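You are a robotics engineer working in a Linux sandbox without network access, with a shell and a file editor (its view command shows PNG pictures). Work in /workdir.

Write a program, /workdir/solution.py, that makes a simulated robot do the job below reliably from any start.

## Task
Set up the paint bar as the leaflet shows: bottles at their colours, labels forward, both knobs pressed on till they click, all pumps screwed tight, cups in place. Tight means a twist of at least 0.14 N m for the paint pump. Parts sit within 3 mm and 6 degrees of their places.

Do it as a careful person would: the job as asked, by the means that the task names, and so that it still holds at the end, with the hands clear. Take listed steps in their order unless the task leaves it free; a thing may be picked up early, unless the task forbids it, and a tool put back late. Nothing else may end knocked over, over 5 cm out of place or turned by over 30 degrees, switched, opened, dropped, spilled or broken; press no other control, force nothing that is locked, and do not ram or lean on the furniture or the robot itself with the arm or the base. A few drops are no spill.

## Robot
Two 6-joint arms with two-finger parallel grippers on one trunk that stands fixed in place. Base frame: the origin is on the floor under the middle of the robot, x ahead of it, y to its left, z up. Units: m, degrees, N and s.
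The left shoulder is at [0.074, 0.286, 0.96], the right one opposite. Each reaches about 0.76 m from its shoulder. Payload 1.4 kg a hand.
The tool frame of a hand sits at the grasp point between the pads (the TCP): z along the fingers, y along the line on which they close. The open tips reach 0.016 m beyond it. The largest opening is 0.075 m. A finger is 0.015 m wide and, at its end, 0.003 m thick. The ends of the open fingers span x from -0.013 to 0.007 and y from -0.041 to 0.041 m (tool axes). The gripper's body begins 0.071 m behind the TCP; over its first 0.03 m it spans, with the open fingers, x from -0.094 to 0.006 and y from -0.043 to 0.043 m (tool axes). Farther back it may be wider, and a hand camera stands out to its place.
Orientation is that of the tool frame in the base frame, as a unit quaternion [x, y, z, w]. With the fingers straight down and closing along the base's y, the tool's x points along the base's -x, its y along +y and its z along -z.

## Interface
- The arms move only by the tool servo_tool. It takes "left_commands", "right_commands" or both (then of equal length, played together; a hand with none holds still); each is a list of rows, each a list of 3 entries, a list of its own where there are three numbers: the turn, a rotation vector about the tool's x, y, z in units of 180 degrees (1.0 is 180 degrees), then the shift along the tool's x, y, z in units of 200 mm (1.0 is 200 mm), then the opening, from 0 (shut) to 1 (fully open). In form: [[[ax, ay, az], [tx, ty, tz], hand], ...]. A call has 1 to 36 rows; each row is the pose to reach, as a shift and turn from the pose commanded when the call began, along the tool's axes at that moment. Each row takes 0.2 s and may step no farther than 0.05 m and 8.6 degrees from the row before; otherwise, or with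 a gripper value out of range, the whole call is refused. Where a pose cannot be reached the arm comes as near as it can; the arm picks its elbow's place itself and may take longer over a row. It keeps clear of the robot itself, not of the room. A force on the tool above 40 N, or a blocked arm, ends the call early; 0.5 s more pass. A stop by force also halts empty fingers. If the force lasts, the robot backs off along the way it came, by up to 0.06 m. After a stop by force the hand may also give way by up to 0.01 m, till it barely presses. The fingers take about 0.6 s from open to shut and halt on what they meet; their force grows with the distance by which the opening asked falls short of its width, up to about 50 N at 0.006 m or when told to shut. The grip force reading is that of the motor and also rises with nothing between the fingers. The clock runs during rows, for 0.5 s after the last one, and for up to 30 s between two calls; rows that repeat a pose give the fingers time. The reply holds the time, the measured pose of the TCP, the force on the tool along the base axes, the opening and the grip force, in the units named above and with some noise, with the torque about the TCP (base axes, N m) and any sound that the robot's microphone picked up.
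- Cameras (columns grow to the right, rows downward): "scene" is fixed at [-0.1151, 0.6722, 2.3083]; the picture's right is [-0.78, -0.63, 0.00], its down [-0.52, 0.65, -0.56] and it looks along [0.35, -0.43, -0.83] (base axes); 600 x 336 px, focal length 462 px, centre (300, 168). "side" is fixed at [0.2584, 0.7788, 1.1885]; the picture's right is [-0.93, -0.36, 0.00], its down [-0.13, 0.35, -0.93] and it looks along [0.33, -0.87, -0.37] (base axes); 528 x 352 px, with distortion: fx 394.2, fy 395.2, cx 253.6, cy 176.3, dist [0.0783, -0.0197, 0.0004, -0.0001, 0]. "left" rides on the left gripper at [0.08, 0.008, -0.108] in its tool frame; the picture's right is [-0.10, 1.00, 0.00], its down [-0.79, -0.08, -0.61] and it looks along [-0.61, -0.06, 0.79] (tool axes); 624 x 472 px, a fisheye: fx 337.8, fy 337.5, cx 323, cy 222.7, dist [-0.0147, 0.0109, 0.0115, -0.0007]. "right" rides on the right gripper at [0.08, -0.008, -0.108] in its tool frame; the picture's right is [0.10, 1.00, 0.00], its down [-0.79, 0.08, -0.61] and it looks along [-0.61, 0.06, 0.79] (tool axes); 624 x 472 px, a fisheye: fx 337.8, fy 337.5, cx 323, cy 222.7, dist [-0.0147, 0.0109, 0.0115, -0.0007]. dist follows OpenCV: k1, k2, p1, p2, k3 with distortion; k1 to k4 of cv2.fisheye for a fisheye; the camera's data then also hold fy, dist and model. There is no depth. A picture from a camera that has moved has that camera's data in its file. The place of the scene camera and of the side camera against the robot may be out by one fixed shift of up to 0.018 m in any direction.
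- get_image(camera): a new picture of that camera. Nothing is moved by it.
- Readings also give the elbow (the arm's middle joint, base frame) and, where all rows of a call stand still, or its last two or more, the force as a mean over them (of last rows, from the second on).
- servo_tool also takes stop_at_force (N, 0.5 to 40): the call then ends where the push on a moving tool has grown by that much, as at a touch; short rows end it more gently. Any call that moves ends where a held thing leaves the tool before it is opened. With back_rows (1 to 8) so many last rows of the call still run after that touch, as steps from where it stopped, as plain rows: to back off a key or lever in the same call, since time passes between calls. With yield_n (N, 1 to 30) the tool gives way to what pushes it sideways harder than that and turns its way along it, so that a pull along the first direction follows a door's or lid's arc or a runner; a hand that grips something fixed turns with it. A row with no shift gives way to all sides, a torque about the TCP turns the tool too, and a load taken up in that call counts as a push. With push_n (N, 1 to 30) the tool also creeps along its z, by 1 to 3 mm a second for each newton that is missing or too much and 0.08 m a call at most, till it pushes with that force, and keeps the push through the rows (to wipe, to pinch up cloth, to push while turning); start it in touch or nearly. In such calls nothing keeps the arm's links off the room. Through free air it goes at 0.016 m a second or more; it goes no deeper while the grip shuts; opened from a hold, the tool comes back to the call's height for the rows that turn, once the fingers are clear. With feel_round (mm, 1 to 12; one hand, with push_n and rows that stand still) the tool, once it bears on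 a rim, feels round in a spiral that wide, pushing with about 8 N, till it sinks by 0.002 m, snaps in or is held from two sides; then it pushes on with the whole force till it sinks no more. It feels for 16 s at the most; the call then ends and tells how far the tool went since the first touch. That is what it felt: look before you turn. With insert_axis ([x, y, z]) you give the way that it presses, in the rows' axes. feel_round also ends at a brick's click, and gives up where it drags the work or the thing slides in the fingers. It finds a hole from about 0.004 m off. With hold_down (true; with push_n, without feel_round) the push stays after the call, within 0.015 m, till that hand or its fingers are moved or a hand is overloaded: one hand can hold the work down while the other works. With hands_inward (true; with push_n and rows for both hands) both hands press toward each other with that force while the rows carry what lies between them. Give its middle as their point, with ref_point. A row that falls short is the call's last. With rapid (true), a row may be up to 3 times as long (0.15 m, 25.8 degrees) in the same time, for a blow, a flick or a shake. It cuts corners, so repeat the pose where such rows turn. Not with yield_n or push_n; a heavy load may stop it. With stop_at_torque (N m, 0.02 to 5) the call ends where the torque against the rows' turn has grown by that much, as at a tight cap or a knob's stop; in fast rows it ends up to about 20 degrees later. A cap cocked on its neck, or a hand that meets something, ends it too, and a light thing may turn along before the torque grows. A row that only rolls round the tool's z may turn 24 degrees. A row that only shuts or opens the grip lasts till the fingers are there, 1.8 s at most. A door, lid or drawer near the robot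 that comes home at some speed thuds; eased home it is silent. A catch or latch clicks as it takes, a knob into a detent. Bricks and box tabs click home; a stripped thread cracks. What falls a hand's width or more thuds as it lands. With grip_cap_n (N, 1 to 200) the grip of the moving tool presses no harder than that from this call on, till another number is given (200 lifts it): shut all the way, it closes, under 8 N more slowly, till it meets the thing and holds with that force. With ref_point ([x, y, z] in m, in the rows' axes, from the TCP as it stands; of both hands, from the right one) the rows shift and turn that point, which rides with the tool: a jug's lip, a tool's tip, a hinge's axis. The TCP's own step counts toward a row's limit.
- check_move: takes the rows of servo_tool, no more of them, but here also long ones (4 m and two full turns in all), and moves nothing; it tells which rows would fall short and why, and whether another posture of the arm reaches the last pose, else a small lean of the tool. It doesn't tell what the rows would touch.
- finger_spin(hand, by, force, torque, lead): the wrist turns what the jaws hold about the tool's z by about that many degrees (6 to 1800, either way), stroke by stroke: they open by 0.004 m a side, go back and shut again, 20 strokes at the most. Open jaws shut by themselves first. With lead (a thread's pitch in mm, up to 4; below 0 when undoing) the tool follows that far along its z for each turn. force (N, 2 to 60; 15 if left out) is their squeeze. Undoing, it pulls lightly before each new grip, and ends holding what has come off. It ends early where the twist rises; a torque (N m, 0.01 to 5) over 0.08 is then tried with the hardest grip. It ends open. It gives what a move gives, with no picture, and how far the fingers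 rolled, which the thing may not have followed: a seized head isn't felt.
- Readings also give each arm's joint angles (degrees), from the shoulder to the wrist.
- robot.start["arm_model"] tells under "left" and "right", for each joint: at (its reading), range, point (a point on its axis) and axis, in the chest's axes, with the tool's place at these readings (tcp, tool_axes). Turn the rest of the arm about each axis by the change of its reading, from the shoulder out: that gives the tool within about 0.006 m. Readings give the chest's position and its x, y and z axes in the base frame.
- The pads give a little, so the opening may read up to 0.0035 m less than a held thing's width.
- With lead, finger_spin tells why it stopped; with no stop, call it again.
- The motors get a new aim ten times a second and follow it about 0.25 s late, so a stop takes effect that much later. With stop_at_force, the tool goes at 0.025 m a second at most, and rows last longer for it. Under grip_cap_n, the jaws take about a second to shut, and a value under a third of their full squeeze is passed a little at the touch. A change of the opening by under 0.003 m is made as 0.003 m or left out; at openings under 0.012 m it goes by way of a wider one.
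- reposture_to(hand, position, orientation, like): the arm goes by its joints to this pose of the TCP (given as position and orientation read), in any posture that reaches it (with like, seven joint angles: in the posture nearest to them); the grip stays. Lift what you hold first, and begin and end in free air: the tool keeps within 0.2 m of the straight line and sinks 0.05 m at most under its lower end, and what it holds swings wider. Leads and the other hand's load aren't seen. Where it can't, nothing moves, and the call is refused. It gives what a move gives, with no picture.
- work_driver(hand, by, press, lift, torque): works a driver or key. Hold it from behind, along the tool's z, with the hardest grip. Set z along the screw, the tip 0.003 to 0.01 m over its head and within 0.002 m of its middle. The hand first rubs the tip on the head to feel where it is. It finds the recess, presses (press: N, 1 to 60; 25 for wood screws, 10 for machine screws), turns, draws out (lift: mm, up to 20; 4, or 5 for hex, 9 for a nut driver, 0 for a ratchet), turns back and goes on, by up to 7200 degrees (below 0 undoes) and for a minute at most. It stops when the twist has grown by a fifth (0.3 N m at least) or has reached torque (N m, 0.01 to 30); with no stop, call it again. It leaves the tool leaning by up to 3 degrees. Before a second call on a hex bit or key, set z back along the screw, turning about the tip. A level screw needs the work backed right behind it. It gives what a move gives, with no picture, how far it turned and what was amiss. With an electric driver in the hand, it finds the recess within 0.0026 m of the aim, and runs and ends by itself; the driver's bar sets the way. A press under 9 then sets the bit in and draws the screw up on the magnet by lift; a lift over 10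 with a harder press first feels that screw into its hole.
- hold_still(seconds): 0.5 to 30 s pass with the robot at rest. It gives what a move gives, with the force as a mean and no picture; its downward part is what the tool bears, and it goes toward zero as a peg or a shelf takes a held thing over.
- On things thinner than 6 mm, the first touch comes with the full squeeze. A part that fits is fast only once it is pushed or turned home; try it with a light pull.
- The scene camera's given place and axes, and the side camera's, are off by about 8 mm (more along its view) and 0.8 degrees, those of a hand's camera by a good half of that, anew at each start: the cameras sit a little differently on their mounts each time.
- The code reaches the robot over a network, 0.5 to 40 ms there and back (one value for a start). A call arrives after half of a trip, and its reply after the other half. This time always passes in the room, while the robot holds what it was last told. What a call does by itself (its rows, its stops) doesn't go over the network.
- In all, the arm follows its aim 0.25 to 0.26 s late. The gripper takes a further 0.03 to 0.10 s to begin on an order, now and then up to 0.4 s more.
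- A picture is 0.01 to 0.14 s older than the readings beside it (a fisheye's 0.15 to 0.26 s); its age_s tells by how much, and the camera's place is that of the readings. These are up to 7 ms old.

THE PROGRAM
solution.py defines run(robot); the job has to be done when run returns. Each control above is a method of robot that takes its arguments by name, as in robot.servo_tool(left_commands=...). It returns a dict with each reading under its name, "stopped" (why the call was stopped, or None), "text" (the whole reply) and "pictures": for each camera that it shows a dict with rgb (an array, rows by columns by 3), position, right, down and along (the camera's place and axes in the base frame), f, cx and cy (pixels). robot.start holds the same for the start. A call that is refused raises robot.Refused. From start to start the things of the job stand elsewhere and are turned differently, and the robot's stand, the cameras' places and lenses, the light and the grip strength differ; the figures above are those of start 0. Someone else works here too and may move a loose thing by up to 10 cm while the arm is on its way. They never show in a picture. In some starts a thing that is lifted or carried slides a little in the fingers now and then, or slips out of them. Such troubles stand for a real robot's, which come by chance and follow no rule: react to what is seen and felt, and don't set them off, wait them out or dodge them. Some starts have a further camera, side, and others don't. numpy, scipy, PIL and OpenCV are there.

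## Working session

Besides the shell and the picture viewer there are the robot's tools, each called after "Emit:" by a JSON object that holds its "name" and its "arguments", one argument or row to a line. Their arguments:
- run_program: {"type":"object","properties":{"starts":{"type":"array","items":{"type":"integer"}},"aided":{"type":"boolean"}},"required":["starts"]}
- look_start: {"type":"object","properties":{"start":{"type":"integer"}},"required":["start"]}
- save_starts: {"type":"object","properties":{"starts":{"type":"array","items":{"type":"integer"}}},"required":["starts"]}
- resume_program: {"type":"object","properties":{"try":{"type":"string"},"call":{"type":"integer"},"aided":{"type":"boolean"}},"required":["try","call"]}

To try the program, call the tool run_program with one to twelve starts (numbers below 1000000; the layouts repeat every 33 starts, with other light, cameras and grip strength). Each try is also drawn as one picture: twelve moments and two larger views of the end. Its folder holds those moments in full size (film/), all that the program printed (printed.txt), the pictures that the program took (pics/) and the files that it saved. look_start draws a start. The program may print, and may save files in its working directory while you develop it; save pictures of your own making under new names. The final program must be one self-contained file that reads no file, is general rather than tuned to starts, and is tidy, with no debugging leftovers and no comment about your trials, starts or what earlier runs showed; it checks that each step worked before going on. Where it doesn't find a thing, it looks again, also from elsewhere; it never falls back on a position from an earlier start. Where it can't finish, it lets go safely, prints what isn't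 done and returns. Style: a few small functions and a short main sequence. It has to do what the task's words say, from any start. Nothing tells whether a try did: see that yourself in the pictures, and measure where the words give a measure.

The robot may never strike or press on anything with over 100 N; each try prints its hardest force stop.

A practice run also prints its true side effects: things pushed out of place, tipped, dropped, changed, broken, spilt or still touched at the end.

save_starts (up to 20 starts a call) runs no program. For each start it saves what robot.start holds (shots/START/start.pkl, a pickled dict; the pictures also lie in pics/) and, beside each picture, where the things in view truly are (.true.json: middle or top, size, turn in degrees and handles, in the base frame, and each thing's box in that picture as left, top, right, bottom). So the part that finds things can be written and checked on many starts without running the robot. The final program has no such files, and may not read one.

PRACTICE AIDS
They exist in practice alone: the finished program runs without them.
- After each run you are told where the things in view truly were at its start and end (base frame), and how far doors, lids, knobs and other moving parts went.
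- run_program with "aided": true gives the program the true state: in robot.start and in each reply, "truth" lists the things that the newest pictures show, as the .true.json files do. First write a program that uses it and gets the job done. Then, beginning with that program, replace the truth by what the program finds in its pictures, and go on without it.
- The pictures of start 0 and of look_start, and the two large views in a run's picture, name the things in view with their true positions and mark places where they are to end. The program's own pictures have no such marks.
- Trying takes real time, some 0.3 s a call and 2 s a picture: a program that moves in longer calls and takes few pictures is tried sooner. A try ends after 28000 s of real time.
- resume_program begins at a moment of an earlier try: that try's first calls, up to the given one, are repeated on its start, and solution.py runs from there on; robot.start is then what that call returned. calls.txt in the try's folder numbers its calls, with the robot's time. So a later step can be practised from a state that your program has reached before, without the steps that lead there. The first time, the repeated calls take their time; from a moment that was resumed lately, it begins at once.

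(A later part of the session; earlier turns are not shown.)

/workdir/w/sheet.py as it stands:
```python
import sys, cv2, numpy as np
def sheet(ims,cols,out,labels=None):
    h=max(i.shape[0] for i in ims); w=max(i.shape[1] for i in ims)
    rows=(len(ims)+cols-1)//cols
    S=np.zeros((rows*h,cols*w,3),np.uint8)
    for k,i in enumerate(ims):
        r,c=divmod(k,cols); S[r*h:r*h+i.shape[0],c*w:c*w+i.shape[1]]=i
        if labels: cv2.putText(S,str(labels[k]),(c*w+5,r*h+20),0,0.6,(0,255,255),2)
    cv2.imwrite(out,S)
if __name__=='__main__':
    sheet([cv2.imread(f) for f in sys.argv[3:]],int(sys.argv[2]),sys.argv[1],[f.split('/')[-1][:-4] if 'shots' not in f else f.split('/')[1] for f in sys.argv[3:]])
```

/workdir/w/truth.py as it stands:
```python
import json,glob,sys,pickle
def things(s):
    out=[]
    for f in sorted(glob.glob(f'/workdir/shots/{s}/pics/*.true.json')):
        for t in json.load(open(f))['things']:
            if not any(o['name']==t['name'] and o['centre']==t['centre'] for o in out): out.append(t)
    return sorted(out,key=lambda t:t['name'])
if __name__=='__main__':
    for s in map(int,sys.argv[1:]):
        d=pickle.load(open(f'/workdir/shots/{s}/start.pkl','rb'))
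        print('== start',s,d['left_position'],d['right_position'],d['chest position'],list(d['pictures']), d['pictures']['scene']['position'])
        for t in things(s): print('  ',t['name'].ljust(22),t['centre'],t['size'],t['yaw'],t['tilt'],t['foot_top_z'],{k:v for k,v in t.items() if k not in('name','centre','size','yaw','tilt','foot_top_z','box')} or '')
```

View /workdir/w/a.png

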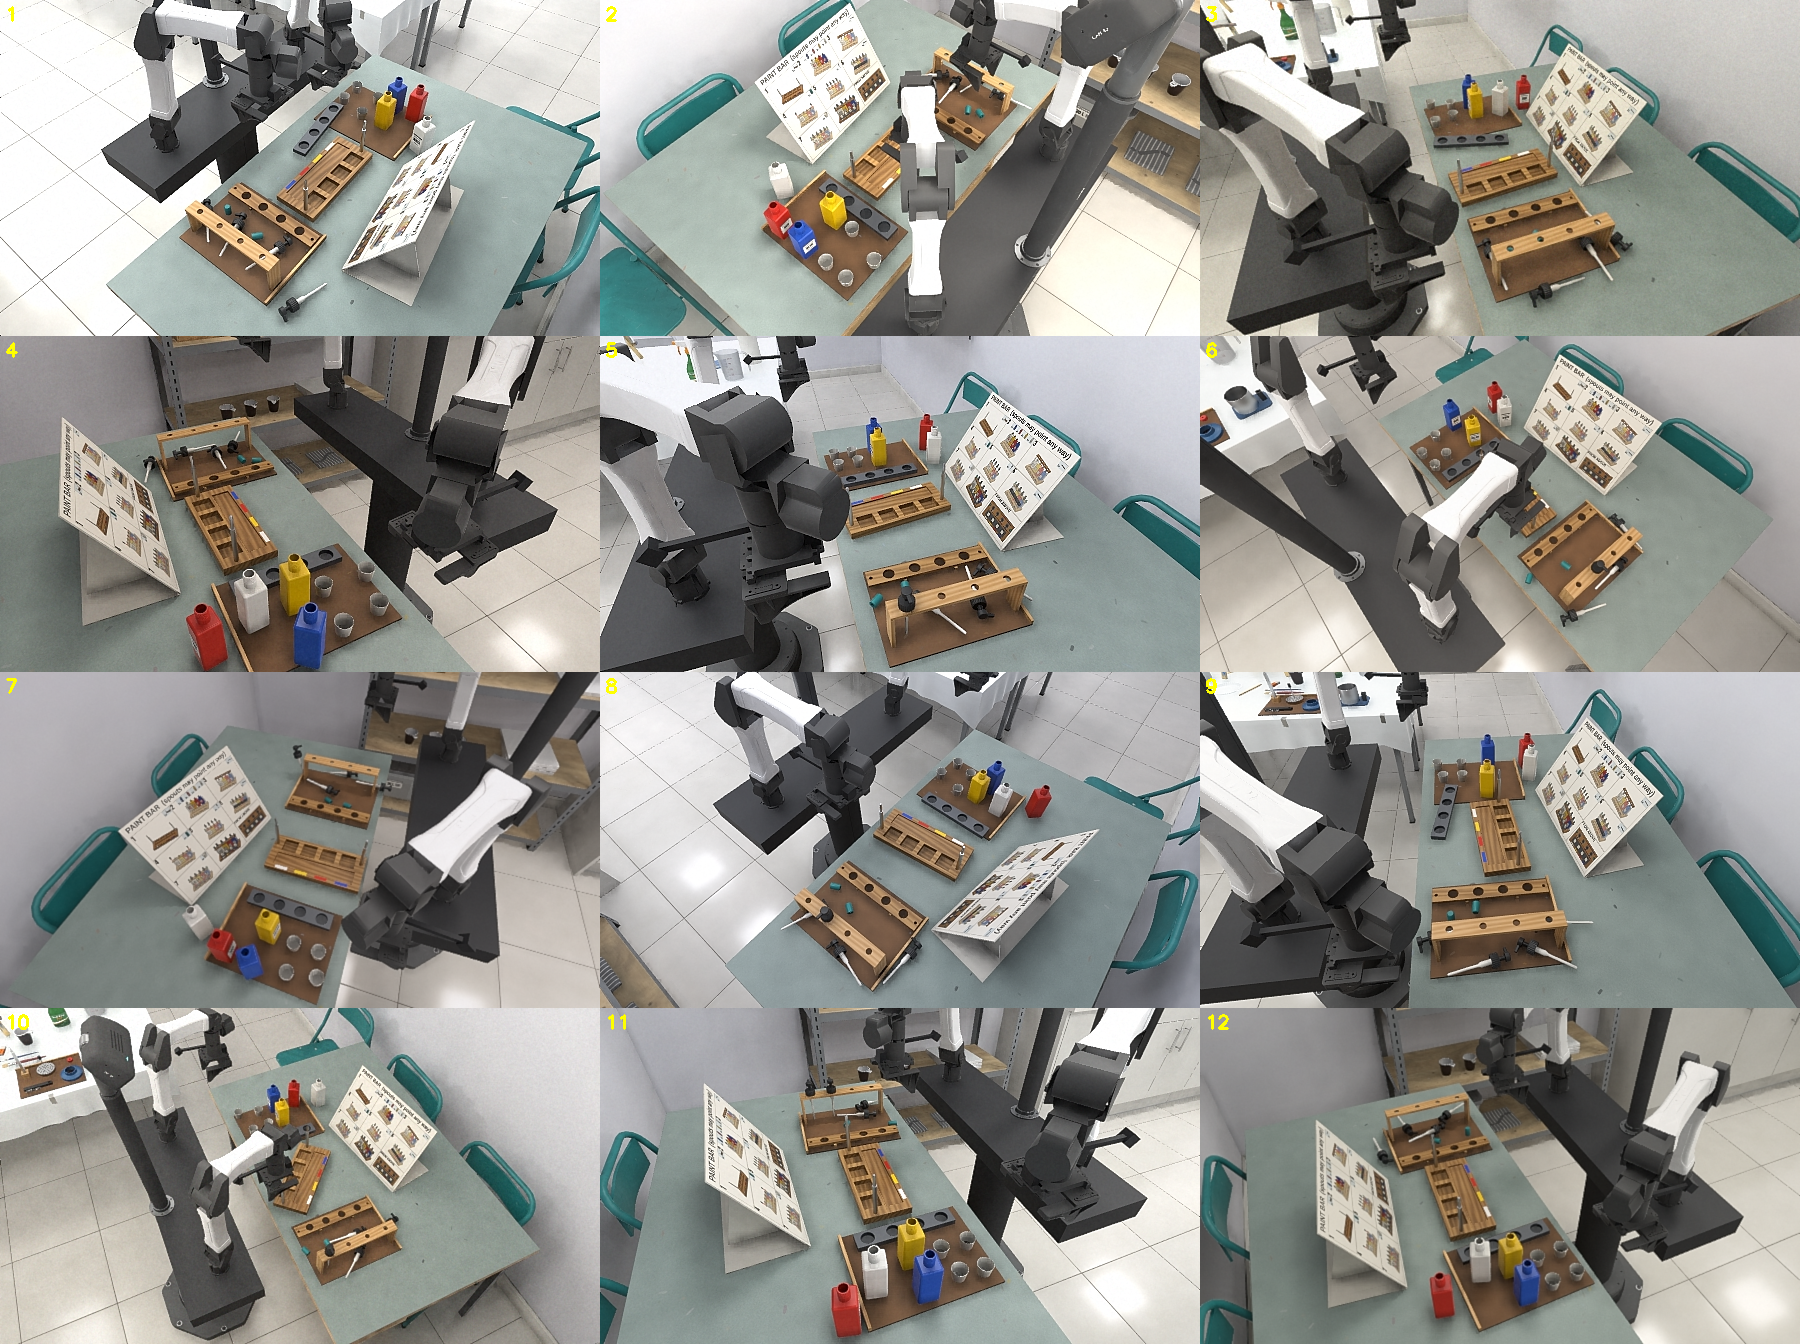

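View /workdir/w/b.png

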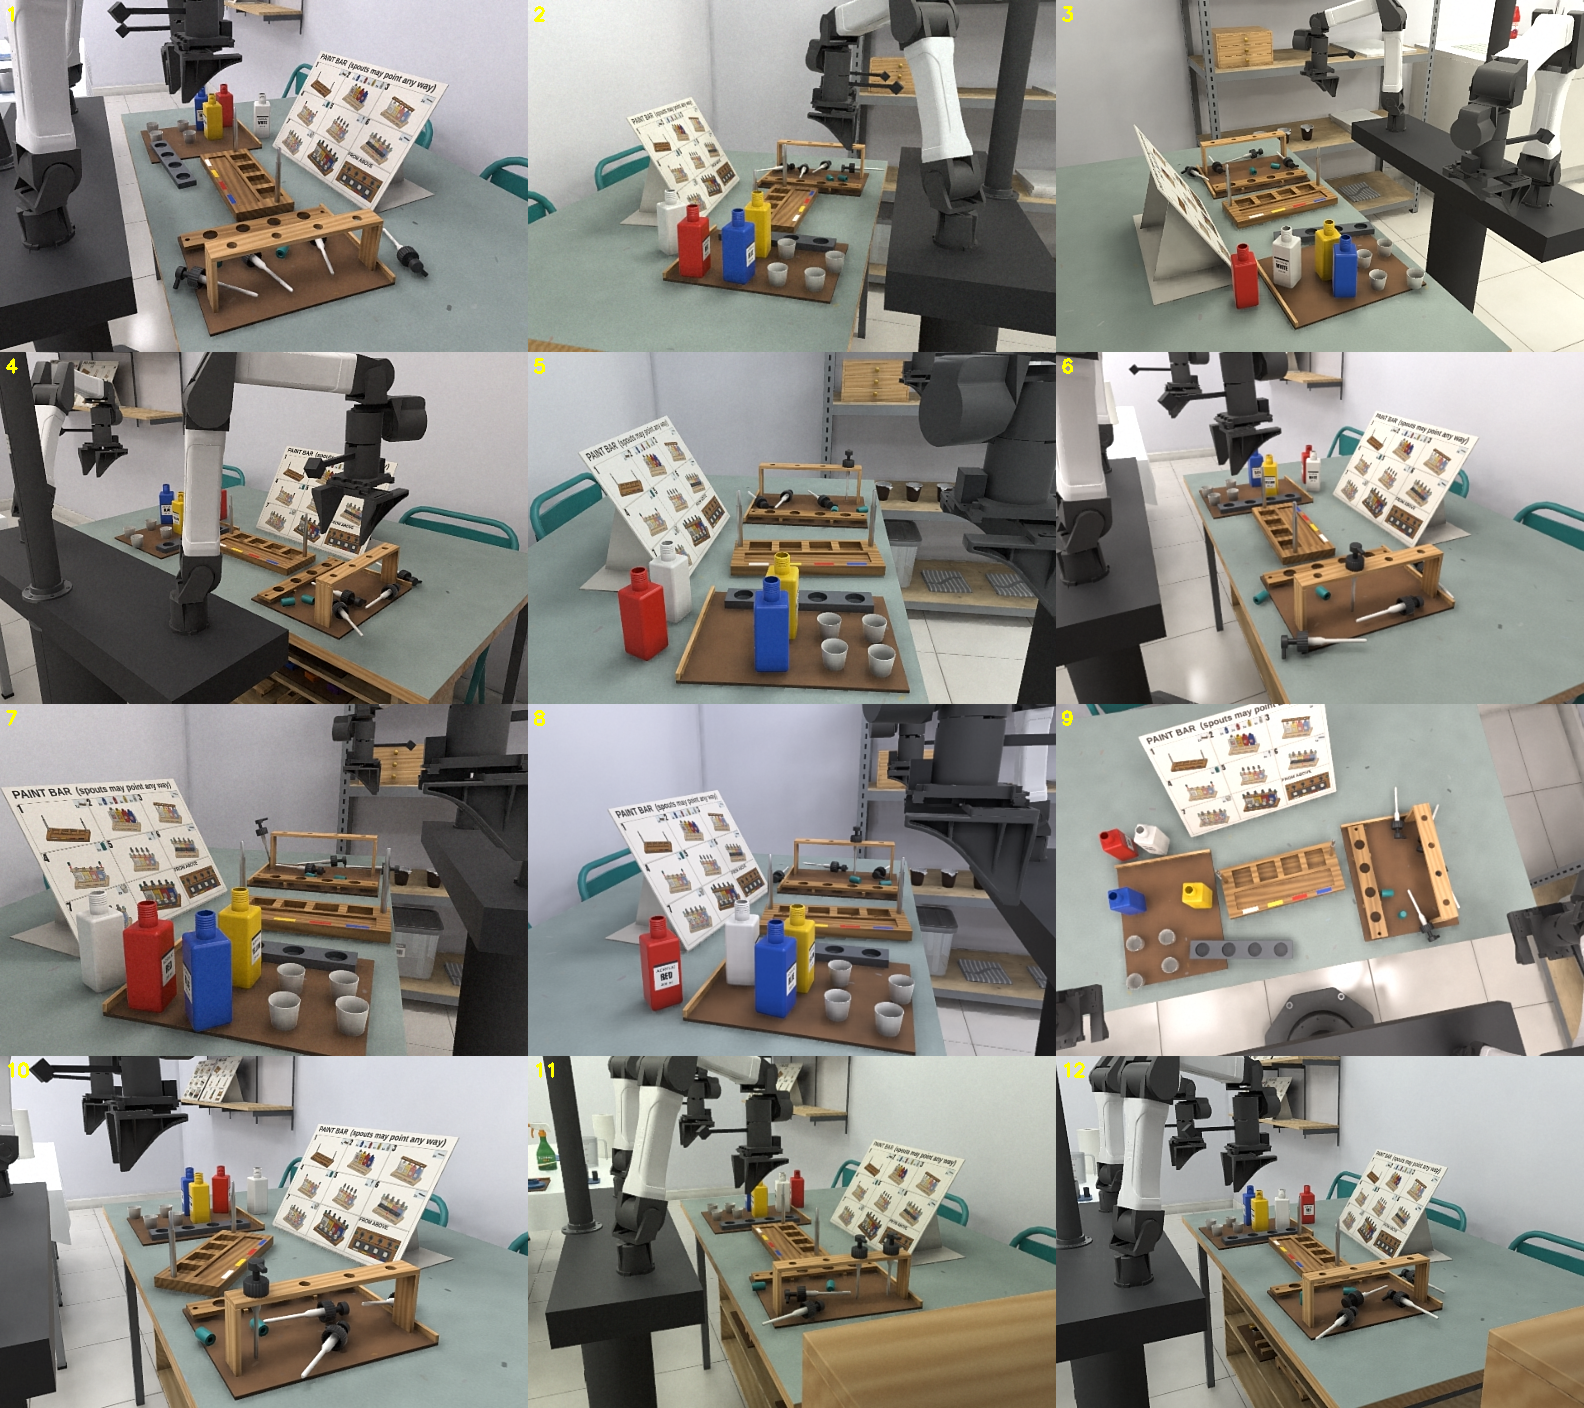

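```bash
cd /workdir; python3 w/sheet.py w/a.png 3 $(for i in 13 14 15 16 17 18 19 20 21 22 23 24; do echo shots/$i/pics/000_scene.png; done)
python3 w/sheet.py w/b.png 3 $(for i in 25 26 27 28 29 30 31 32 33 34 35 36; do echo shots/$i/pics/000_scene.png; done)
python3 - <<'E'
import sys; sys.path.insert(0,'w')
from truth import *
for s in range(40):
    T=things(s)
    def f(n): return ' '.join('(%.2f %.2f %d%s)'%(t['centre'][0],t['centre'][1],t['yaw'],'' if t['tilt'] in(0,90) else ' t%d'%t['tilt']) +('U' if n in('pump','knob') and t['tilt']<30 else '') for t in T if n in t['name'])
    print(s,'B',f('base'),'P',f('plate'),'R',f('rail'),'K',f('knob'),'z',[t['foot_top_z'][0] for t in T if 'base' in t['name']])
E
```

```text
0 B (0.55 -0.08 -95) P (0.51 -0.31 2) R (0.51 0.14 0) K (0.46 -0.36 37) z [0.74]
1 B (0.45 -0.04 -90) P (0.41 -0.25 0) R (0.30 0.12 97 t2) K (0.30 -0.32 -90)U z [0.74]
2 B (0.45 -0.08 -90) P (0.42 -0.29 -1) R (0.41 0.14 0) K (0.34 -0.38 -118) z [0.74]
3 B (0.56 -0.14 -176) P (0.56 -0.30 0) R (0.51 0.07 -14 t4) K (0.48 -0.39 -133) z [0.74]
4 B (0.58 0.02 -88) P (0.51 -0.20 0) R (0.51 0.24 0) K (0.39 -0.25 -119) z [0.74]
5 B (0.55 -0.05 -173) P (0.56 -0.30 0) R (0.55 0.14 3) K (0.42 -0.36 129) z [0.74]
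6 B (0.51 -0.07 87) P (0.52 -0.29 -1) R (0.49 0.14 0) K (0.34 -0.33 120) z [0.74]
7 B (0.42 0.25 179) P (0.45 0.00 -2) R (0.45 0.43 -2) K (0.38 -0.04 73) z [0.74]
8 B (0.49 -0.07 -174) P (0.50 -0.30 1) R (0.51 0.10 179) K (0.38 -0.36 116) z [0.74]
9 B (0.56 0.02 -86) P (0.51 -0.20 0) R (0.40 0.16 79 t2) K (0.41 -0.27 -90)U z [0.74]
10 B (0.49 -0.03 46) P (0.51 -0.25 0) R (0.51 0.19 0) K (0.36 -0.33 16) z [0.74]
11 B (0.48 0.02 -92) P (0.47 -0.20 -4) R (0.46 0.24 0) K (0.32 -0.24 81) z [0.74]
12 B (0.54 -0.03 -94) P (0.51 -0.25 0) R (0.49 0.18 1) K (0.41 -0.32 -90)U z [0.74]
13 B (0.49 0.19 155) P (0.51 -0.05 0) R (0.51 0.39 0) K (0.40 -0.15 -88) z [0.74]
14 B (0.46 -0.04 40) P (0.47 -0.25 -1) R (0.44 0.18 -1) K (0.37 -0.31 -125) z [0.74]
15 B (0.51 -0.08 -90) P (0.44 -0.30 2) R (0.46 0.14 0) K (0.39 -0.38 136) z [0.74]
16 B (0.44 -0.12 170) P (0.47 -0.31 -7) R (0.47 0.10 1) K (0.33 -0.37 98) z [0.74]
17 B (0.53 -0.03 -97) P (0.51 -0.25 0) R (0.51 0.19 0) K (0.41 -0.32 -90)U z [0.74]
18 B (0.44 -0.05 -160) P (0.46 -0.25 3) R (0.46 0.19 0) K (0.31 -0.33 -19) z [0.74]
19 B (0.50 -0.09 18) P (0.50 -0.32 -2) R (0.48 0.12 21) K (0.39 -0.39 -92)U z [0.74]
20 B (0.54 -0.03 -93) P (0.51 -0.25 0) R (0.51 0.19 0) K (0.36 -0.36 -56 t89) z [0.74]
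21 B (0.56 0.02 -92) P (0.51 -0.21 2) R (0.51 0.24 0) K (0.36 -0.29 -44) z [0.74]
22 B (0.54 -0.08 -86) P (0.52 -0.31 -2) R (0.51 0.14 0) K (0.41 -0.38 -92)U z [0.74]
23 B (0.49 -0.13 0) P (0.51 -0.30 0) R (0.51 0.14 0) K (0.36 -0.35 164) z [0.74]
24 B (0.55 -0.04 -88) P (0.50 -0.27 -1) R (0.51 0.18 1) K (0.44 -0.33 -97) z [0.74]
25 B (0.55 0.02 -88) P (0.51 -0.20 0) R (0.51 0.24 0) K (0.45 -0.29 -133) z [0.74]
26 B (0.56 -0.09 -90) P (0.51 -0.30 0) R (0.51 0.14 0) K (0.37 -0.36 -94) z [0.74]
27 B (0.54 0.07 -86) P (0.51 -0.15 0) R (0.45 0.28 -177) K (0.45 -0.19 59) z [0.74]
28 B (0.51 -0.08 178) P (0.51 -0.25 0) R (0.47 0.15 164) K (0.37 -0.33 -177) z [0.74]
29 B (0.52 -0.11 169) P (0.51 -0.30 0) R (0.47 0.13 -2) K (0.42 -0.36 112) z [0.74]
30 B (0.58 0.07 -89) P (0.51 -0.15 0) R (0.51 0.29 0) K (0.41 -0.22 -90)U z [0.74]
31 B (0.54 -0.03 -87) P (0.50 -0.26 -3) R (0.49 0.19 0) K (0.43 -0.32 91) z [0.74]
32 B (0.45 -0.09 -162) P (0.46 -0.30 0) R (0.46 0.14 0) K (0.38 -0.37 94) z [0.74]
33 B (0.55 -0.08 -95) P (0.51 -0.31 2) R (0.51 0.14 0) K (0.46 -0.36 37) z [0.74]
34 B (0.45 -0.04 -90) P (0.41 -0.25 0) R (0.30 0.12 97 t2) K (0.30 -0.32 -90)U z [0.74]
35 B (0.45 -0.08 -90) P (0.42 -0.29 -1) R (0.41 0.14 0) K (0.34 -0.38 -118) z [0.74]
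36 B (0.56 -0.14 -176) P (0.56 -0.30 0) R (0.51 0.07 -14 t4) K (0.48 -0.39 -133) z [0.74]
37 B (0.58 0.02 -88) P (0.51 -0.20 0) R (0.51 0.24 0) K (0.39 -0.25 -119) z [0.74]
38 B (0.55 -0.05 -173) P (0.56 -0.30 0) R (0.55 0.14 3) K (0.42 -0.36 129) z [0.74]
39 B (0.51 -0.07 87) P (0.52 -0.29 -1) R (0.49 0.14 0) K (0.34 -0.33 120) z [0.74]
```

View /workdir/w/a.png

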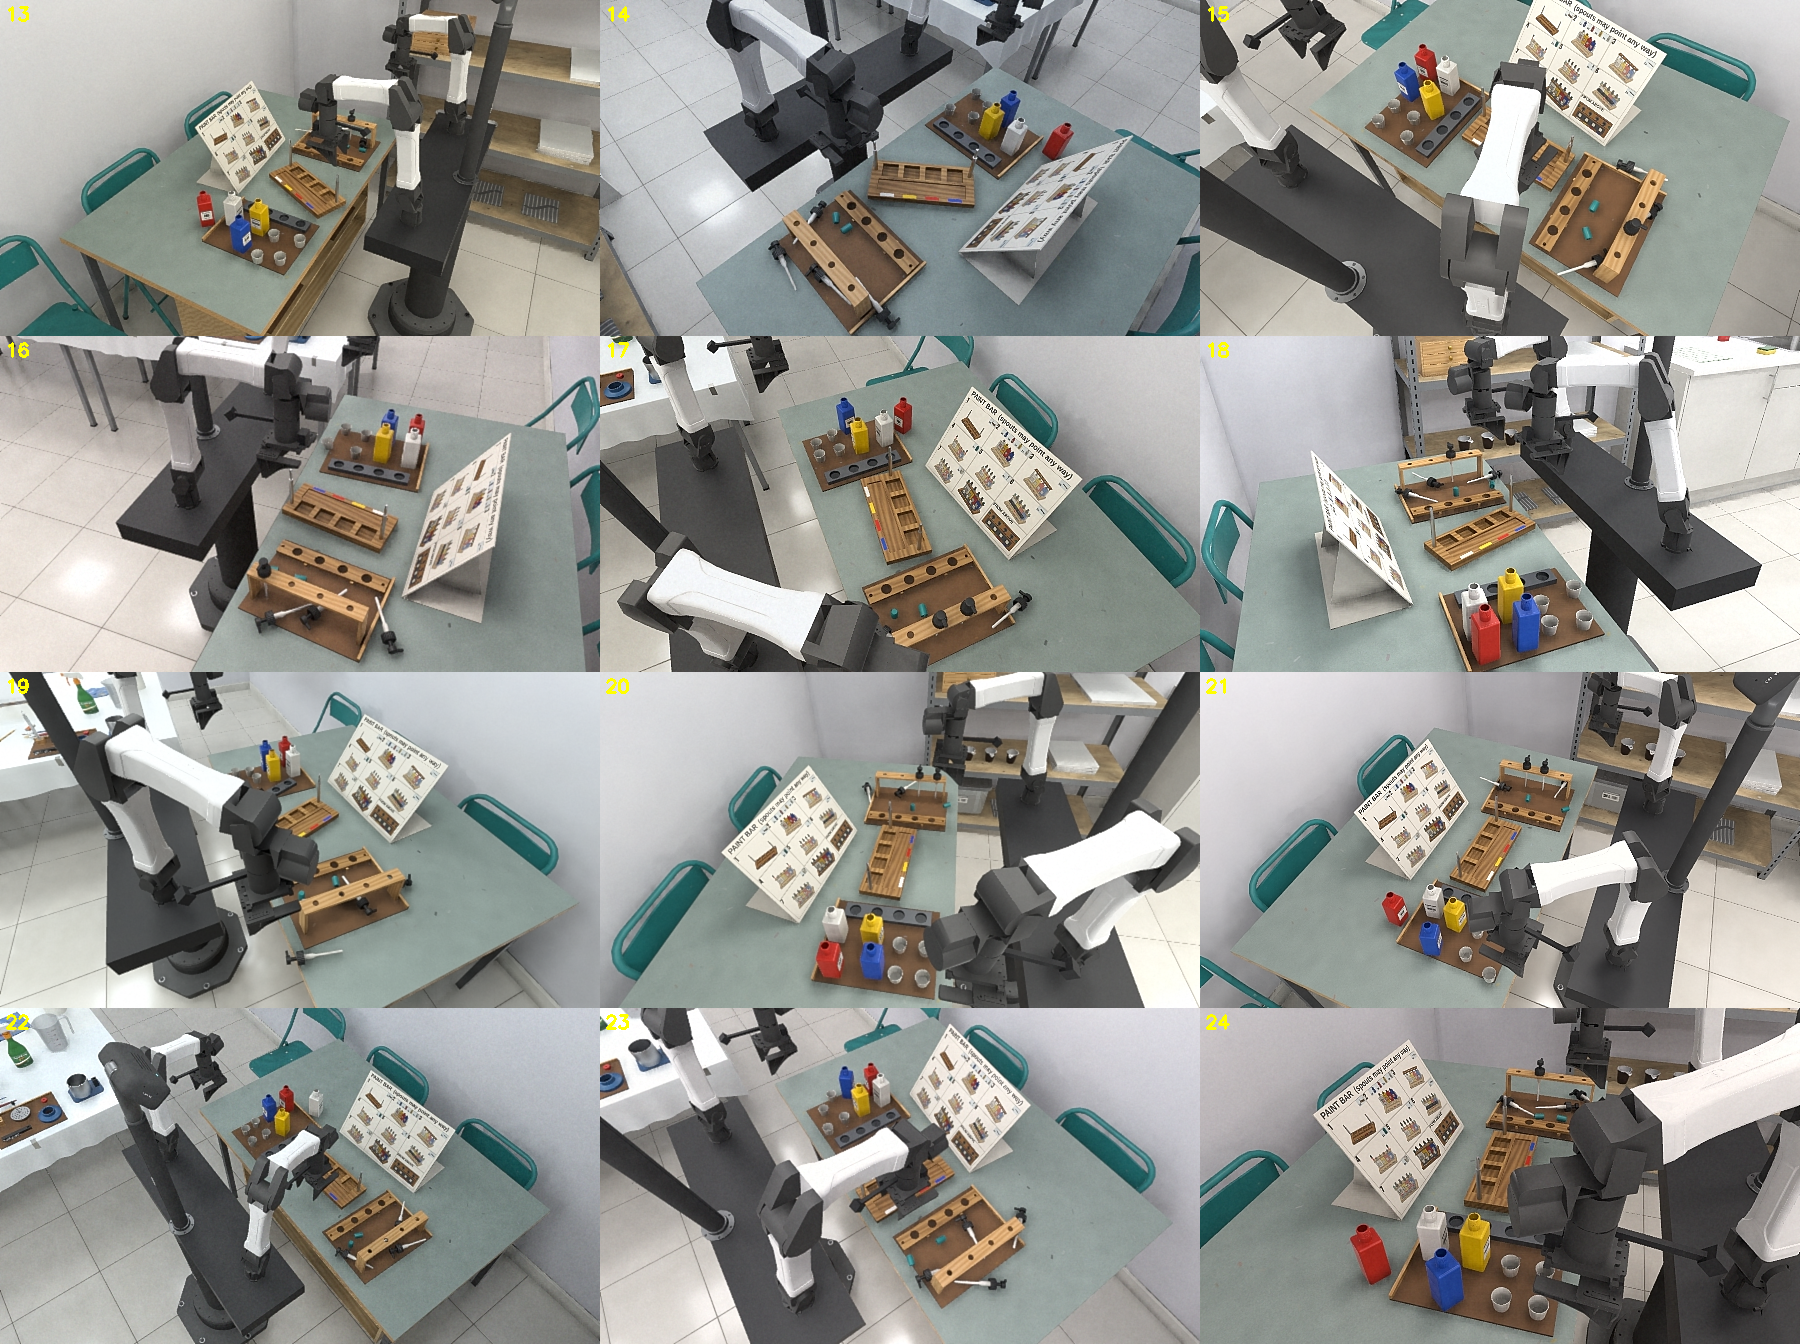

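View /workdir/w/b.png

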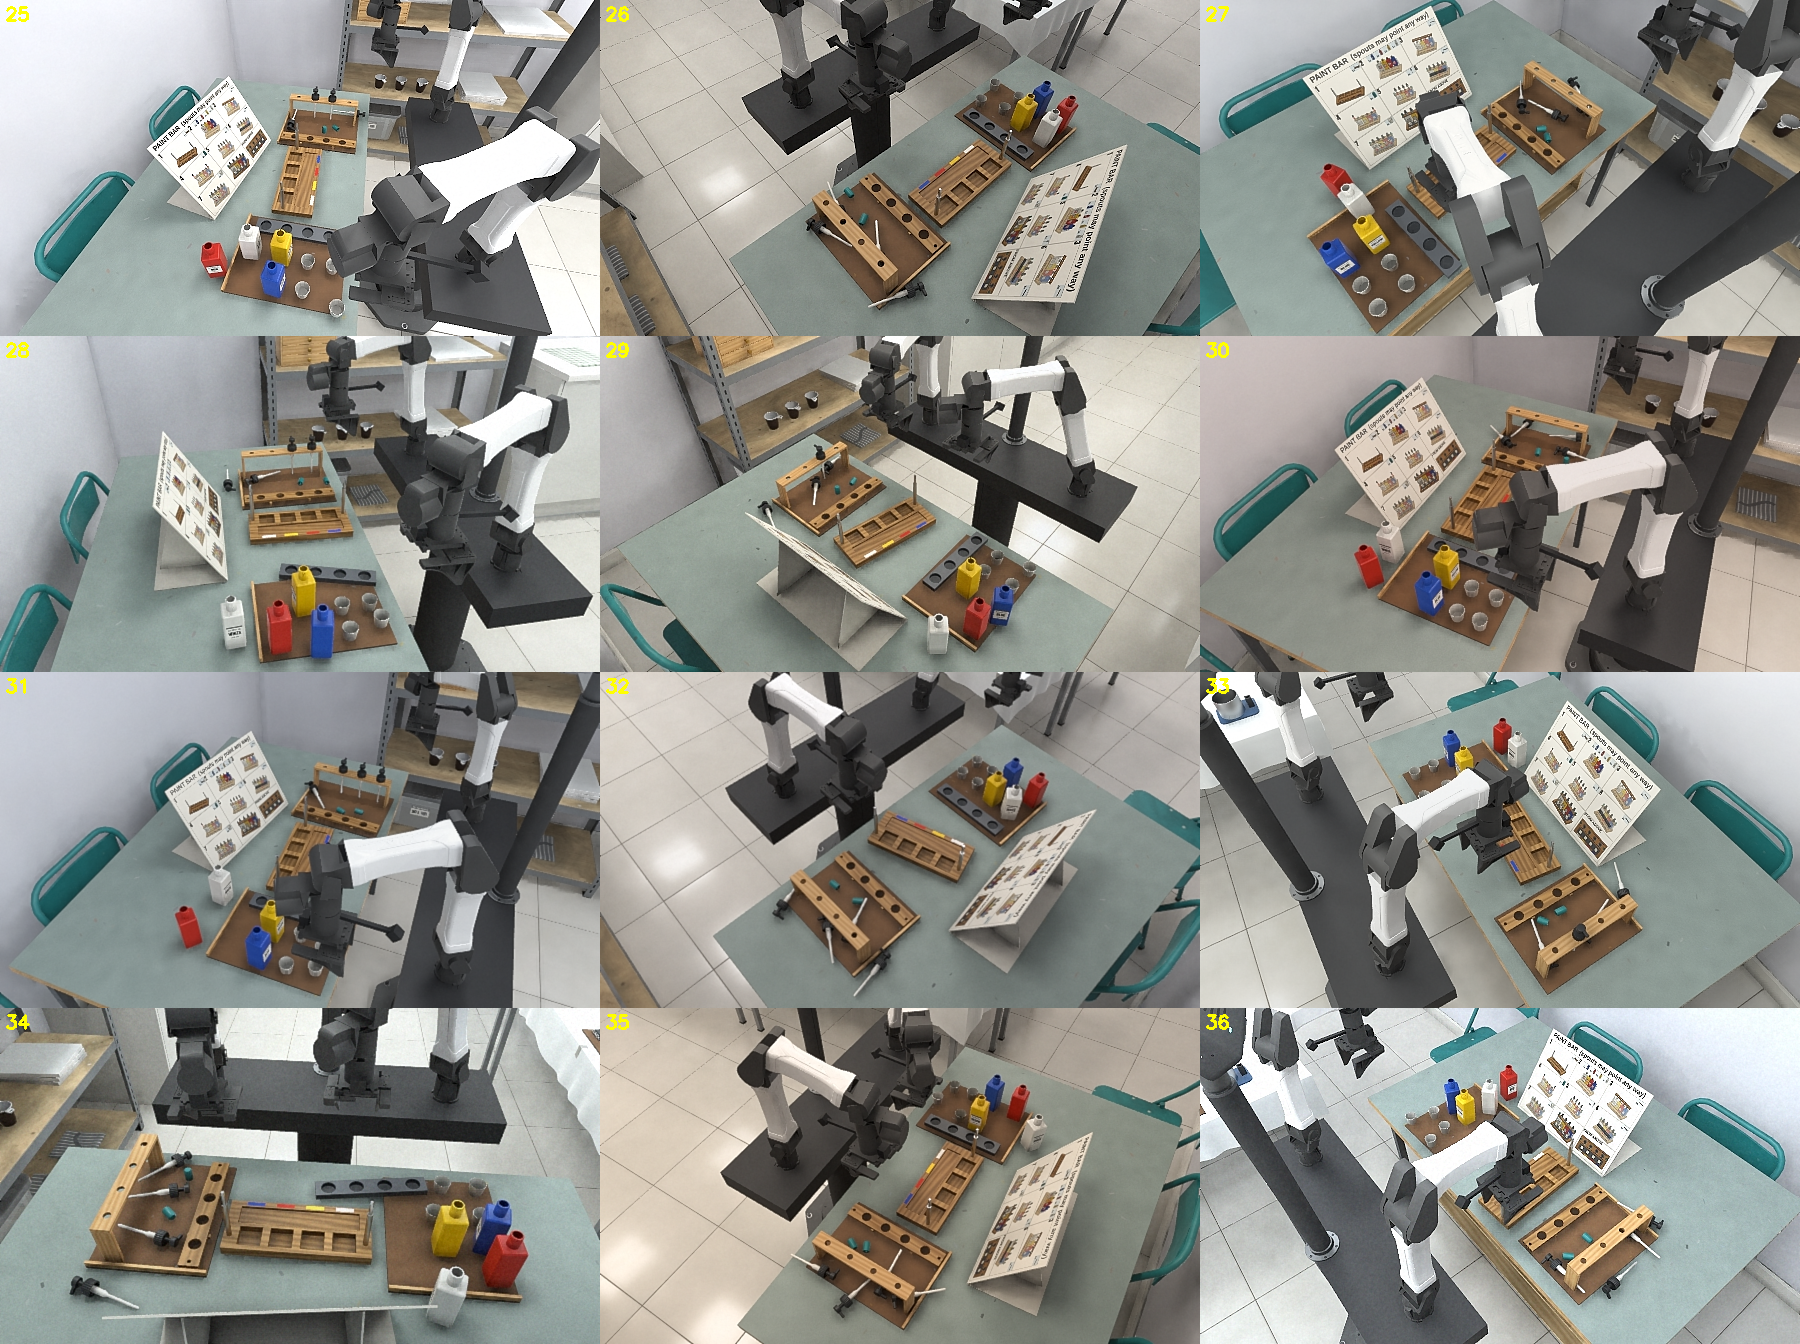

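```bash
cd /workdir; which gcc g++ cc clang; cat > w/camfit.py <<'E'
import json,pickle,sys,numpy as np,itertools
from scipy.spatial.transform import Rotation as Rot
from scipy.optimize import least_squares
def proj(pic,Rc,pc,X):
    P=(X-pc)@Rc
    if pic.get('model')=='fisheye':
        r=np.hypot(P[...,0],P[...,1])+1e-12; th=np.arctan2(r,P[...,2]); k=pic['dist']
        td=th*(1+k[0]*th**2+k[1]*th**4+k[2]*th**6+k[3]*th**8); s=td/r
        return np.stack([pic['cx']+pic['f']*s*P[...,0],pic['cy']+pic['fy']*s*P[...,1]],-1)
    x,y=P[...,0]/P[...,2],P[...,1]/P[...,2]
    if 'dist' in pic:
        k=pic['dist']; r2=x*x+y*y; g=1+k[0]*r2+k[1]*r2*r2+k[4]*r2**3
        x,y=x*g+2*k[2]*x*y+k[3]*(r2+2*x*x),y*g+k[2]*(r2+2*y*y)+2*k[3]*x*y
    return np.stack([pic['cx']+pic['f']*x,pic['cy']+pic.get('fy',pic['f'])*y],-1)
C=np.array(list(itertools.product([-.5,.5],repeat=3)))
def corners(t): return np.array(t['centre'])+Rot.from_euler('z',t['yaw'],degrees=True).apply(C*t['size'])
def cam(pic): return np.array([pic['right'],pic['down'],pic['along']]).T,np.array(pic['position'])
def fit(pic,things,shape=(472,624)):
    R0,p0=cam(pic); T=[t for t in things if t['tilt']==0 and 'box' in t]
    if len(T)<3: return None
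    X=np.array([corners(t) for t in T]); B=np.array([t['box'] for t in T],float)
    ok=(B>1)&(B<np.array([shape[1],shape[0]]*2)-2)
    def res(x):
        uv=proj(pic,Rot.from_rotvec(x[:3]).as_matrix()@R0,p0+x[3:],X)
        return (np.concatenate([uv.min(1),uv.max(1)],1)-B)[ok]
    s=least_squares(res,np.zeros(6),loss='soft_l1')
    return s.x,res(s.x),res(np.zeros(6))
if __name__=='__main__':
  for s in range(14):
    d=pickle.load(open(f'shots/{s}/start.pkl','rb'))
    for c in ('scene','left','right'):
        pic=d['pictures'][c]; th=json.load(open(f'shots/{s}/pics/000_{c}.true.json'))['things']
        f=fit(pic,th,pic['rgb'].shape)
        if f is None: continue
        x,r,r0=f
        extra=''
        if c!='scene':
            R0,p0=cam(pic); tcp=np.array(d[c+'_position']); extra='tcp err %s'%np.round(1e3*(p0+x[3:]+Rot.from_rotvec(x[:3]).apply(tcp-p0)-tcp),1)
        print(s,c,len(r),'rms0 %.1f rms %.2f mean %.2f'%(np.std(r0),np.std(r),r.mean()),np.round(np.degrees(x[:3]),2),np.round(x[3:]*1e3,1),extra)
E
python3 w/camfit.py
```

```text
0 scene 48 rms0 3.8 rms 2.67 mean 0.00 [6.35 4.71 0.5 ] [  90.6 -154.7  163.8] 
0 left 40 rms0 10.6 rms 9.06 mean 0.65 [ 1.46 -2.1  -0.06] [-25.8 -14.5  -7.1] tcp err [-21.8 -11.9  -4.2]
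0 right 35 rms0 8.1 rms 6.61 mean -0.72 [ 2.69  2.67 -0.47] [ 6.4  0.5 18.7] tcp err [ 1.4  5.  15.6]
1 scene 44 rms0 3.6 rms 2.77 mean -0.07 [-3.53  0.26  1.27] [50.8 59.5 82. ] 
1 left 39 rms0 13.9 rms 10.12 mean 0.32 [ 2.85 -3.7  -2.17] [-17.2 -11.3  -8.5] tcp err [-10.7  -9.2  -3.6]
1 right 42 rms0 19.3 rms 14.45 mean 4.58 [ 1.03 -0.29  3.44] [ -5.  -17.9  -9.5] tcp err [ -5.2 -11.2  -8.9]
2 scene 44 rms0 8.8 rms 8.40 mean -2.03 [4.48 5.1  0.43] [ 55.3 -70.5 149.8] 
2 left 40 rms0 13.9 rms 8.58 mean -0.76 [-3.63 -3.19  3.3 ] [-19.5  -3.7  12.9] tcp err [-13.   -5.7  18.1]
2 right 30 rms0 11.2 rms 9.74 mean 2.12 [-0.14 -4.42  0.13] [ -0.9  -3.7 -12.8] tcp err [ 7.2 -3.7 -6.4]
3 scene 40 rms0 3.9 rms 2.63 mean -0.26 [-3.63  0.11 -0.34] [-26.2   2.7  88.6] 
3 left 30 rms0 12.6 rms 10.36 mean -0.20 [ 5.12 -4.28  1.69] [-34.2 -23.6 -11.4] tcp err [-26.3 -11.7  -5.2]
3 right 28 rms0 24.8 rms 18.41 mean -1.67 [-7.6   1.92 -4.69] [-106.2  -21.7  194.3] tcp err [-110.3  -42.7  192.3]
4 scene 43 rms0 4.3 rms 3.48 mean -0.24 [ 2.54 -1.69 -0.52] [-7.7  2.9 58. ] 
4 left 34 rms0 18.3 rms 8.03 mean 0.99 [-3.96  2.42  2.33] [ -7.3 -27.1   4.9] tcp err [-11.6 -31.5   2.2]
4 right 28 rms0 14.5 rms 8.04 mean 0.09 [-0.7  -3.76 -2.78] [-14.3   8.8  -9.3] tcp err [-7.2  3.5 -3.9]
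5 scene 48 rms0 3.8 rms 3.11 mean -0.26 [-1.9   0.07 -0.02] [-7.6 -2.6 64.2] 
5 left 32 rms0 13.4 rms 13.28 mean 3.52 [ 1.32 -0.93  1.28] [-5.  -8.7  3.5] tcp err [-3.1 -4.3  4.6]
5 right 39 rms0 14.4 rms 10.72 mean -0.27 [0.54 0.33 1.16] [-4.9 10.8  8.4] tcp err [-5.7 13.4  8. ]
6 scene 48 rms0 4.2 rms 3.78 mean 0.02 [-3.91 -0.01 -1.54] [-29.2  81.6  77. ] 
6 left 40 rms0 10.2 rms 8.57 mean 1.83 [-1.69  1.42 -1.09] [-4.7  4.7 11.5] tcp err [-7.6 -0.1  9.8]
6 right 46 rms0 16.2 rms 6.63 mean 0.18 [-1.74 -2.43  4.84] [-9.1  2.7  3.7] tcp err [-5.5  6.4  6.9]
7 scene 44 rms0 4.8 rms 2.11 mean -0.15 [ 4.19  1.16 -0.72] [ 23.1 -64.1  84.1] 
7 left 40 rms0 15.4 rms 13.38 mean 3.56 [ 3.03  4.38 -0.38] [ -6.  -22.8  45.1] tcp err [-14.6 -17.3  39.2]
7 right 12 rms0 21.4 rms 16.46 mean 2.42 [ 7.24 -7.97  6.62] [  95.2   -1.6 -148. ] tcp err [ 107.1   21.  -133.8]
8 scene 48 rms0 5.1 rms 3.74 mean 0.10 [-7.24 -0.88  2.5 ] [ 27.5 106.4 123.6] 
8 left 36 rms0 10.0 rms 7.82 mean 0.70 [ 2.43 -0.21 -2.31] [-8.2 -1.6 11. ] tcp err [-8.  -0.1 11.1]
8 right 43 rms0 14.4 rms 13.31 mean 2.51 [-2.76  1.67 -0.08] [-0.8  5.2 10. ] tcp err [-3.9 -0.2  7.4]
9 scene 44 rms0 3.9 rms 1.37 mean 0.06 [-0.64 -1.85 -0.33] [-7.2  2.7 15.7] 
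9 left 37 rms0 10.0 rms 9.14 mean 1.29 [1.48 3.13 0.28] [-4.3 -4.4 24.6] tcp err [-10.4  -1.1  20.3]
9 right 30 rms0 14.9 rms 14.18 mean -1.14 [-0.58 -2.08  1.  ] [-16.1  -3.5  -1. ] tcp err [-12.3  -3.2   1.8]
10 scene 48 rms0 7.8 rms 6.44 mean -0.31 [-4.74  0.84  0.5 ] [ -2.2  63.8 164.3] 
10 left 40 rms0 15.4 rms 12.50 mean 2.60 [0.68 3.44 0.65] [-16.  -19.3  45.3] tcp err [-22.6 -17.1  40.7]
10 right 46 rms0 14.6 rms 14.01 mean 1.94 [-0.8  -1.02  0.7 ] [-5.8  9.1  7.5] tcp err [-4.   8.6  8.8]
11 scene 52 rms0 3.7 rms 2.70 mean -0.10 [ 2.85 -1.12  0.91] [-16.3   1.1  52.8] 
11 left 48 rms0 13.5 rms 11.39 mean 1.13 [-0.74  2.44  0.79] [-5.2 -5.7 26.6] tcp err [-9.9 -6.1 23.4]
11 right 44 rms0 17.1 rms 8.45 mean 0.70 [-3.12  0.74  3.32] [-1.5 -2.  10.6] tcp err [-3.3 -3.2  9.2]
12 scene 48 rms0 2.8 rms 2.33 mean -0.21 [ 2.16 -1.32 -1.1 ] [ -6.8 -13.8  59. ] 
12 left 36 rms0 9.0 rms 7.59 mean 0.82 [ 1.57 -1.76  0.17] [-17.3 -15.4   1.5] tcp err [-13.9 -12.2   3.9]
12 right 45 rms0 7.7 rms 6.10 mean 0.83 [-0.25 -1.49 -1.81] [-17.4   7.9   0.4] tcp err [-14.5   4.9   2.5]
13 scene 48 rms0 6.5 rms 1.58 mean 0.06 [ 2.71 -0.14  0.44] [-40.2  12.   77.1] 
13 left 40 rms0 14.5 rms 12.62 mean 1.79 [-0.74 -1.64 -0.15] [-22.7  -8.4   0.3] tcp err [-19.6 -10.    2.7]
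13 right 31 rms0 8.2 rms 7.33 mean -0.38 [-1.4  -0.23  0.57] [ 4.2  8.8 30.3] tcp err [ 4.6  7.  30.5]which: no gcc in (/usr/local/sbin:/usr/local/bin:/usr/sbin:/usr/bin:/sbin:/bin)
which: no g++ in (/usr/local/sbin:/usr/local/bin:/usr/sbin:/usr/bin:/sbin:/bin)
which: no cc in (/usr/local/sbin:/usr/local/bin:/usr/sbin:/usr/bin:/sbin:/bin)
which: no clang in (/usr/local/sbin:/usr/local/bin:/usr/sbin:/usr/bin:/sbin:/bin)
```

```bash
cd /workdir; cat > w/kin.py <<'E'
import numpy as np
from scipy.spatial.transform import Rotation as Rot
SIDE={'left':1,'right':-1}
UPPER,FORE,BEND,WRIST=0.264,0.2522,np.radians(13.76),0.0738
TCP=np.array([0.044,0,0.1664])
def rot(axis,a):
    a=np.asarray(a,float); c,s=np.cos(a),np.sin(a); i,j=(axis+1)%3,(axis+2)%3
    R=np.zeros(a.shape+(3,3)); R[...,axis,axis]=1; R[...,i,i]=c; R[...,j,j]=c; R[...,j,i]=s; R[...,i,j]=-s
    return R
def pose(R,p):
    R,p=np.asarray(R,float),np.asarray(p,float); sh=np.broadcast_shapes(R.shape[:-2],p.shape[:-1])
    T=np.zeros(sh+(4,4)); T[...,:3,:3]=R; T[...,:3,3]=p; T[...,3,3]=1; return T
def fk(side,q):
    q=np.asarray(q,float); q1,q2,q3,q4,q5,q6=np.moveaxis(q,-1,0); th=q2+q3+q4; f=q2+q3-BEND
    r=0.02+UPPER*np.sin(q2)+FORE*np.sin(f)+WRIST*np.sin(th); z=0.96+UPPER*np.cos(q2)+FORE*np.cos(f)+WRIST*np.cos(th)
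    R=rot(2,q1)@rot(1,th)@rot(0,q5)@rot(2,q6)
    return pose(R,np.stack([0.06+r*np.cos(q1),0.3*SIDE[side]+r*np.sin(q1),z],-1)+R@TCP)
def ik(side,T):
    R=T[...,:3,:3]; W=T[...,:3,3]-R@TCP-[0.06,0.3*SIDE[side],0.96]
    q1=np.arctan2(W[...,1],W[...,0]); M=rot(2,-q1)@R
    th=np.arctan2(M[...,0,2],M[...,2,2]); th=(th+0.3)%(2*np.pi)-0.3
    q5=-np.arcsin(np.clip(M[...,1,2],-1,1)); q6=np.arctan2(M[...,1,0],M[...,1,1])
    r=np.hypot(W[...,0],W[...,1])-0.02-WRIST*np.sin(th); z=W[...,2]-WRIST*np.cos(th)
    c=(r*r+z*z-UPPER**2-FORE**2)/(2*UPPER*FORE)
    e=np.where(c<1,np.arccos(np.clip(c,-1,1)),-np.sqrt(2*np.abs(c-1)))
    q2=np.arctan2(r,z)-np.arctan2(FORE*np.sin(e),UPPER+FORE*np.cos(e)); q3=e+BEND
    return np.stack([q1,q2,q3,th-q2-q3,q5,q6],-1)
def joints(side,a):
    a=np.radians(a); s=-SIDE[side]
    return np.array([s*a[0],a[1],a[3],a[4],s*(a[5]-np.pi/2),s*a[6]])
if __name__=='__main__':
    import pickle
    for s in range(0,33,4):
        d=pickle.load(open(f'shots/{s}/start.pkl','rb'))
        for side in SIDE:
            m=d['arm_model'][side]; T=pose(np.array(m['tool_axes']).T,np.array(m['tcp'])+d['chest position'])
            q=joints(side,m['at']); F=fk(side,q)
            print(side,np.round((F-T)[:3,3]*1e3,1),np.round(np.degrees(Rot.from_matrix(F[:3,:3].T@T[:3,:3]).as_rotvec()),2),np.round(np.degrees(ik(side,T)-q),2), np.round(np.degrees(q),1))
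E
python3 w/kin.py
```

```text
left [-0.1  0.  -0. ] [0. 0. 0.] [ 0.    0.02 -0.03  0.01  0.    0.01] [-46.2  21.5  74.   84.   -0.3 -46. ]
right [0. 0. 0.] [-0.    0.01  0.  ] [-0.    0.01 -0.    0.    0.    0.  ] [-43.9   3.6  96.7  79.4   0.4 -43.8]
left [-0.  -0.1 -0.1] [ 0. -0.  0.] [ 0.01  0.01 -0.03  0.02  0.01  0.01] [35.4 24.2 80.5 74.5 -0.6 35.6]
right [-0.  -0.  -0.1] [-0.01  0.   -0.  ] [ 0.    0.01 -0.04  0.03 -0.01  0.  ] [-33.1   4.8  91.3  83.6   0.7 -33. ]
left [-0.1  0.  -0. ] [-0.01 -0.01  0.01] [-0.02  0.02 -0.02 -0.   -0.   -0.01] [22.1  6.2 94.1 79.6 -0.7 21.9]
right [-0.1 -0.1 -0. ] [-0.  0.  0.] [ 0.01  0.03 -0.05  0.02 -0.    0.01] [ 9.3  4.  95.8 79.9 -0.5  9.4]
left [-0.1 -0.1  0.1] [0.01 0.   0.  ] [ 0.01  0.05 -0.03 -0.01  0.    0.02] [ 27.9   5.9 102.2  72.   -0.6  27.6]
right [-0.2 -0.1  0.1] [-0.01 -0.01  0.  ] [ 0.    0.03 -0.02 -0.02 -0.    0.01] [29.8 13.4 85.3 81.2  0.3 29.5]
left [-0.2 -0.1  0. ] [-0. -0.  0.] [ 0.01  0.04 -0.04 -0.01 -0.    0.01] [17.7  6.3 96.6 77.6 -0.4 17.7]
right [-0.2 -0.1  0.1] [-0.  0. -0.] [ 0.01  0.05 -0.04 -0.01 -0.    0.01] [ 7.5  2.4 92.  85.4 -0.4  7.6]
left [-0.  -0.1  0. ] [-0.  0.  0.] [ 0.01  0.01 -0.02  0.   -0.    0.02] [26.4  5.5 93.5 80.7 -0.5 26.1]
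right [-0.  -0.1  0. ] [ 0.    0.01 -0.  ] [ 0.02  0.02 -0.01  0.   -0.    0.02] [14.8 11.4 87.4 81.1 -0.4 14.6]
left [-0.   0.   0.2] [ 0.   -0.    0.01] [-0.01  0.01  0.04 -0.05  0.   -0.01] [ 27.    6.1 101.9  72.   -0.6  26.9]
right [-0.1  0.1  0.2] [ 0.01 -0.   -0.  ] [-0.01  0.01  0.04 -0.04  0.01 -0.01] [15.4 12.2 94.4 73.1 -0.3 15.4]
left [ 0.1 -0.   0.2] [-0.    0.01 -0.  ] [ 0.01 -0.01  0.06 -0.05 -0.    0.  ] [25.1  5.8 94.3 79.5 -0.6 24.9]
right [0.1 0.  0.2] [-0.   -0.01 -0.01] [-0.   -0.03  0.07 -0.05  0.   -0.01] [11.1  6.5 93.  80.1 -0.4 11.1]
left [0.  0.1 0. ] [ 0. -0. -0.] [-0.01 -0.01  0.02 -0.01  0.   -0.01] [ 20.8   6.4 101.6  71.9  -0.8  20.6]
right [-0.1 -0.  -0. ] [-0.   -0.    0.01] [ 0.    0.01 -0.02  0.01 -0.    0.01] [ 9.4  4.5 91.9 83.2 -0.4  9.4]
```

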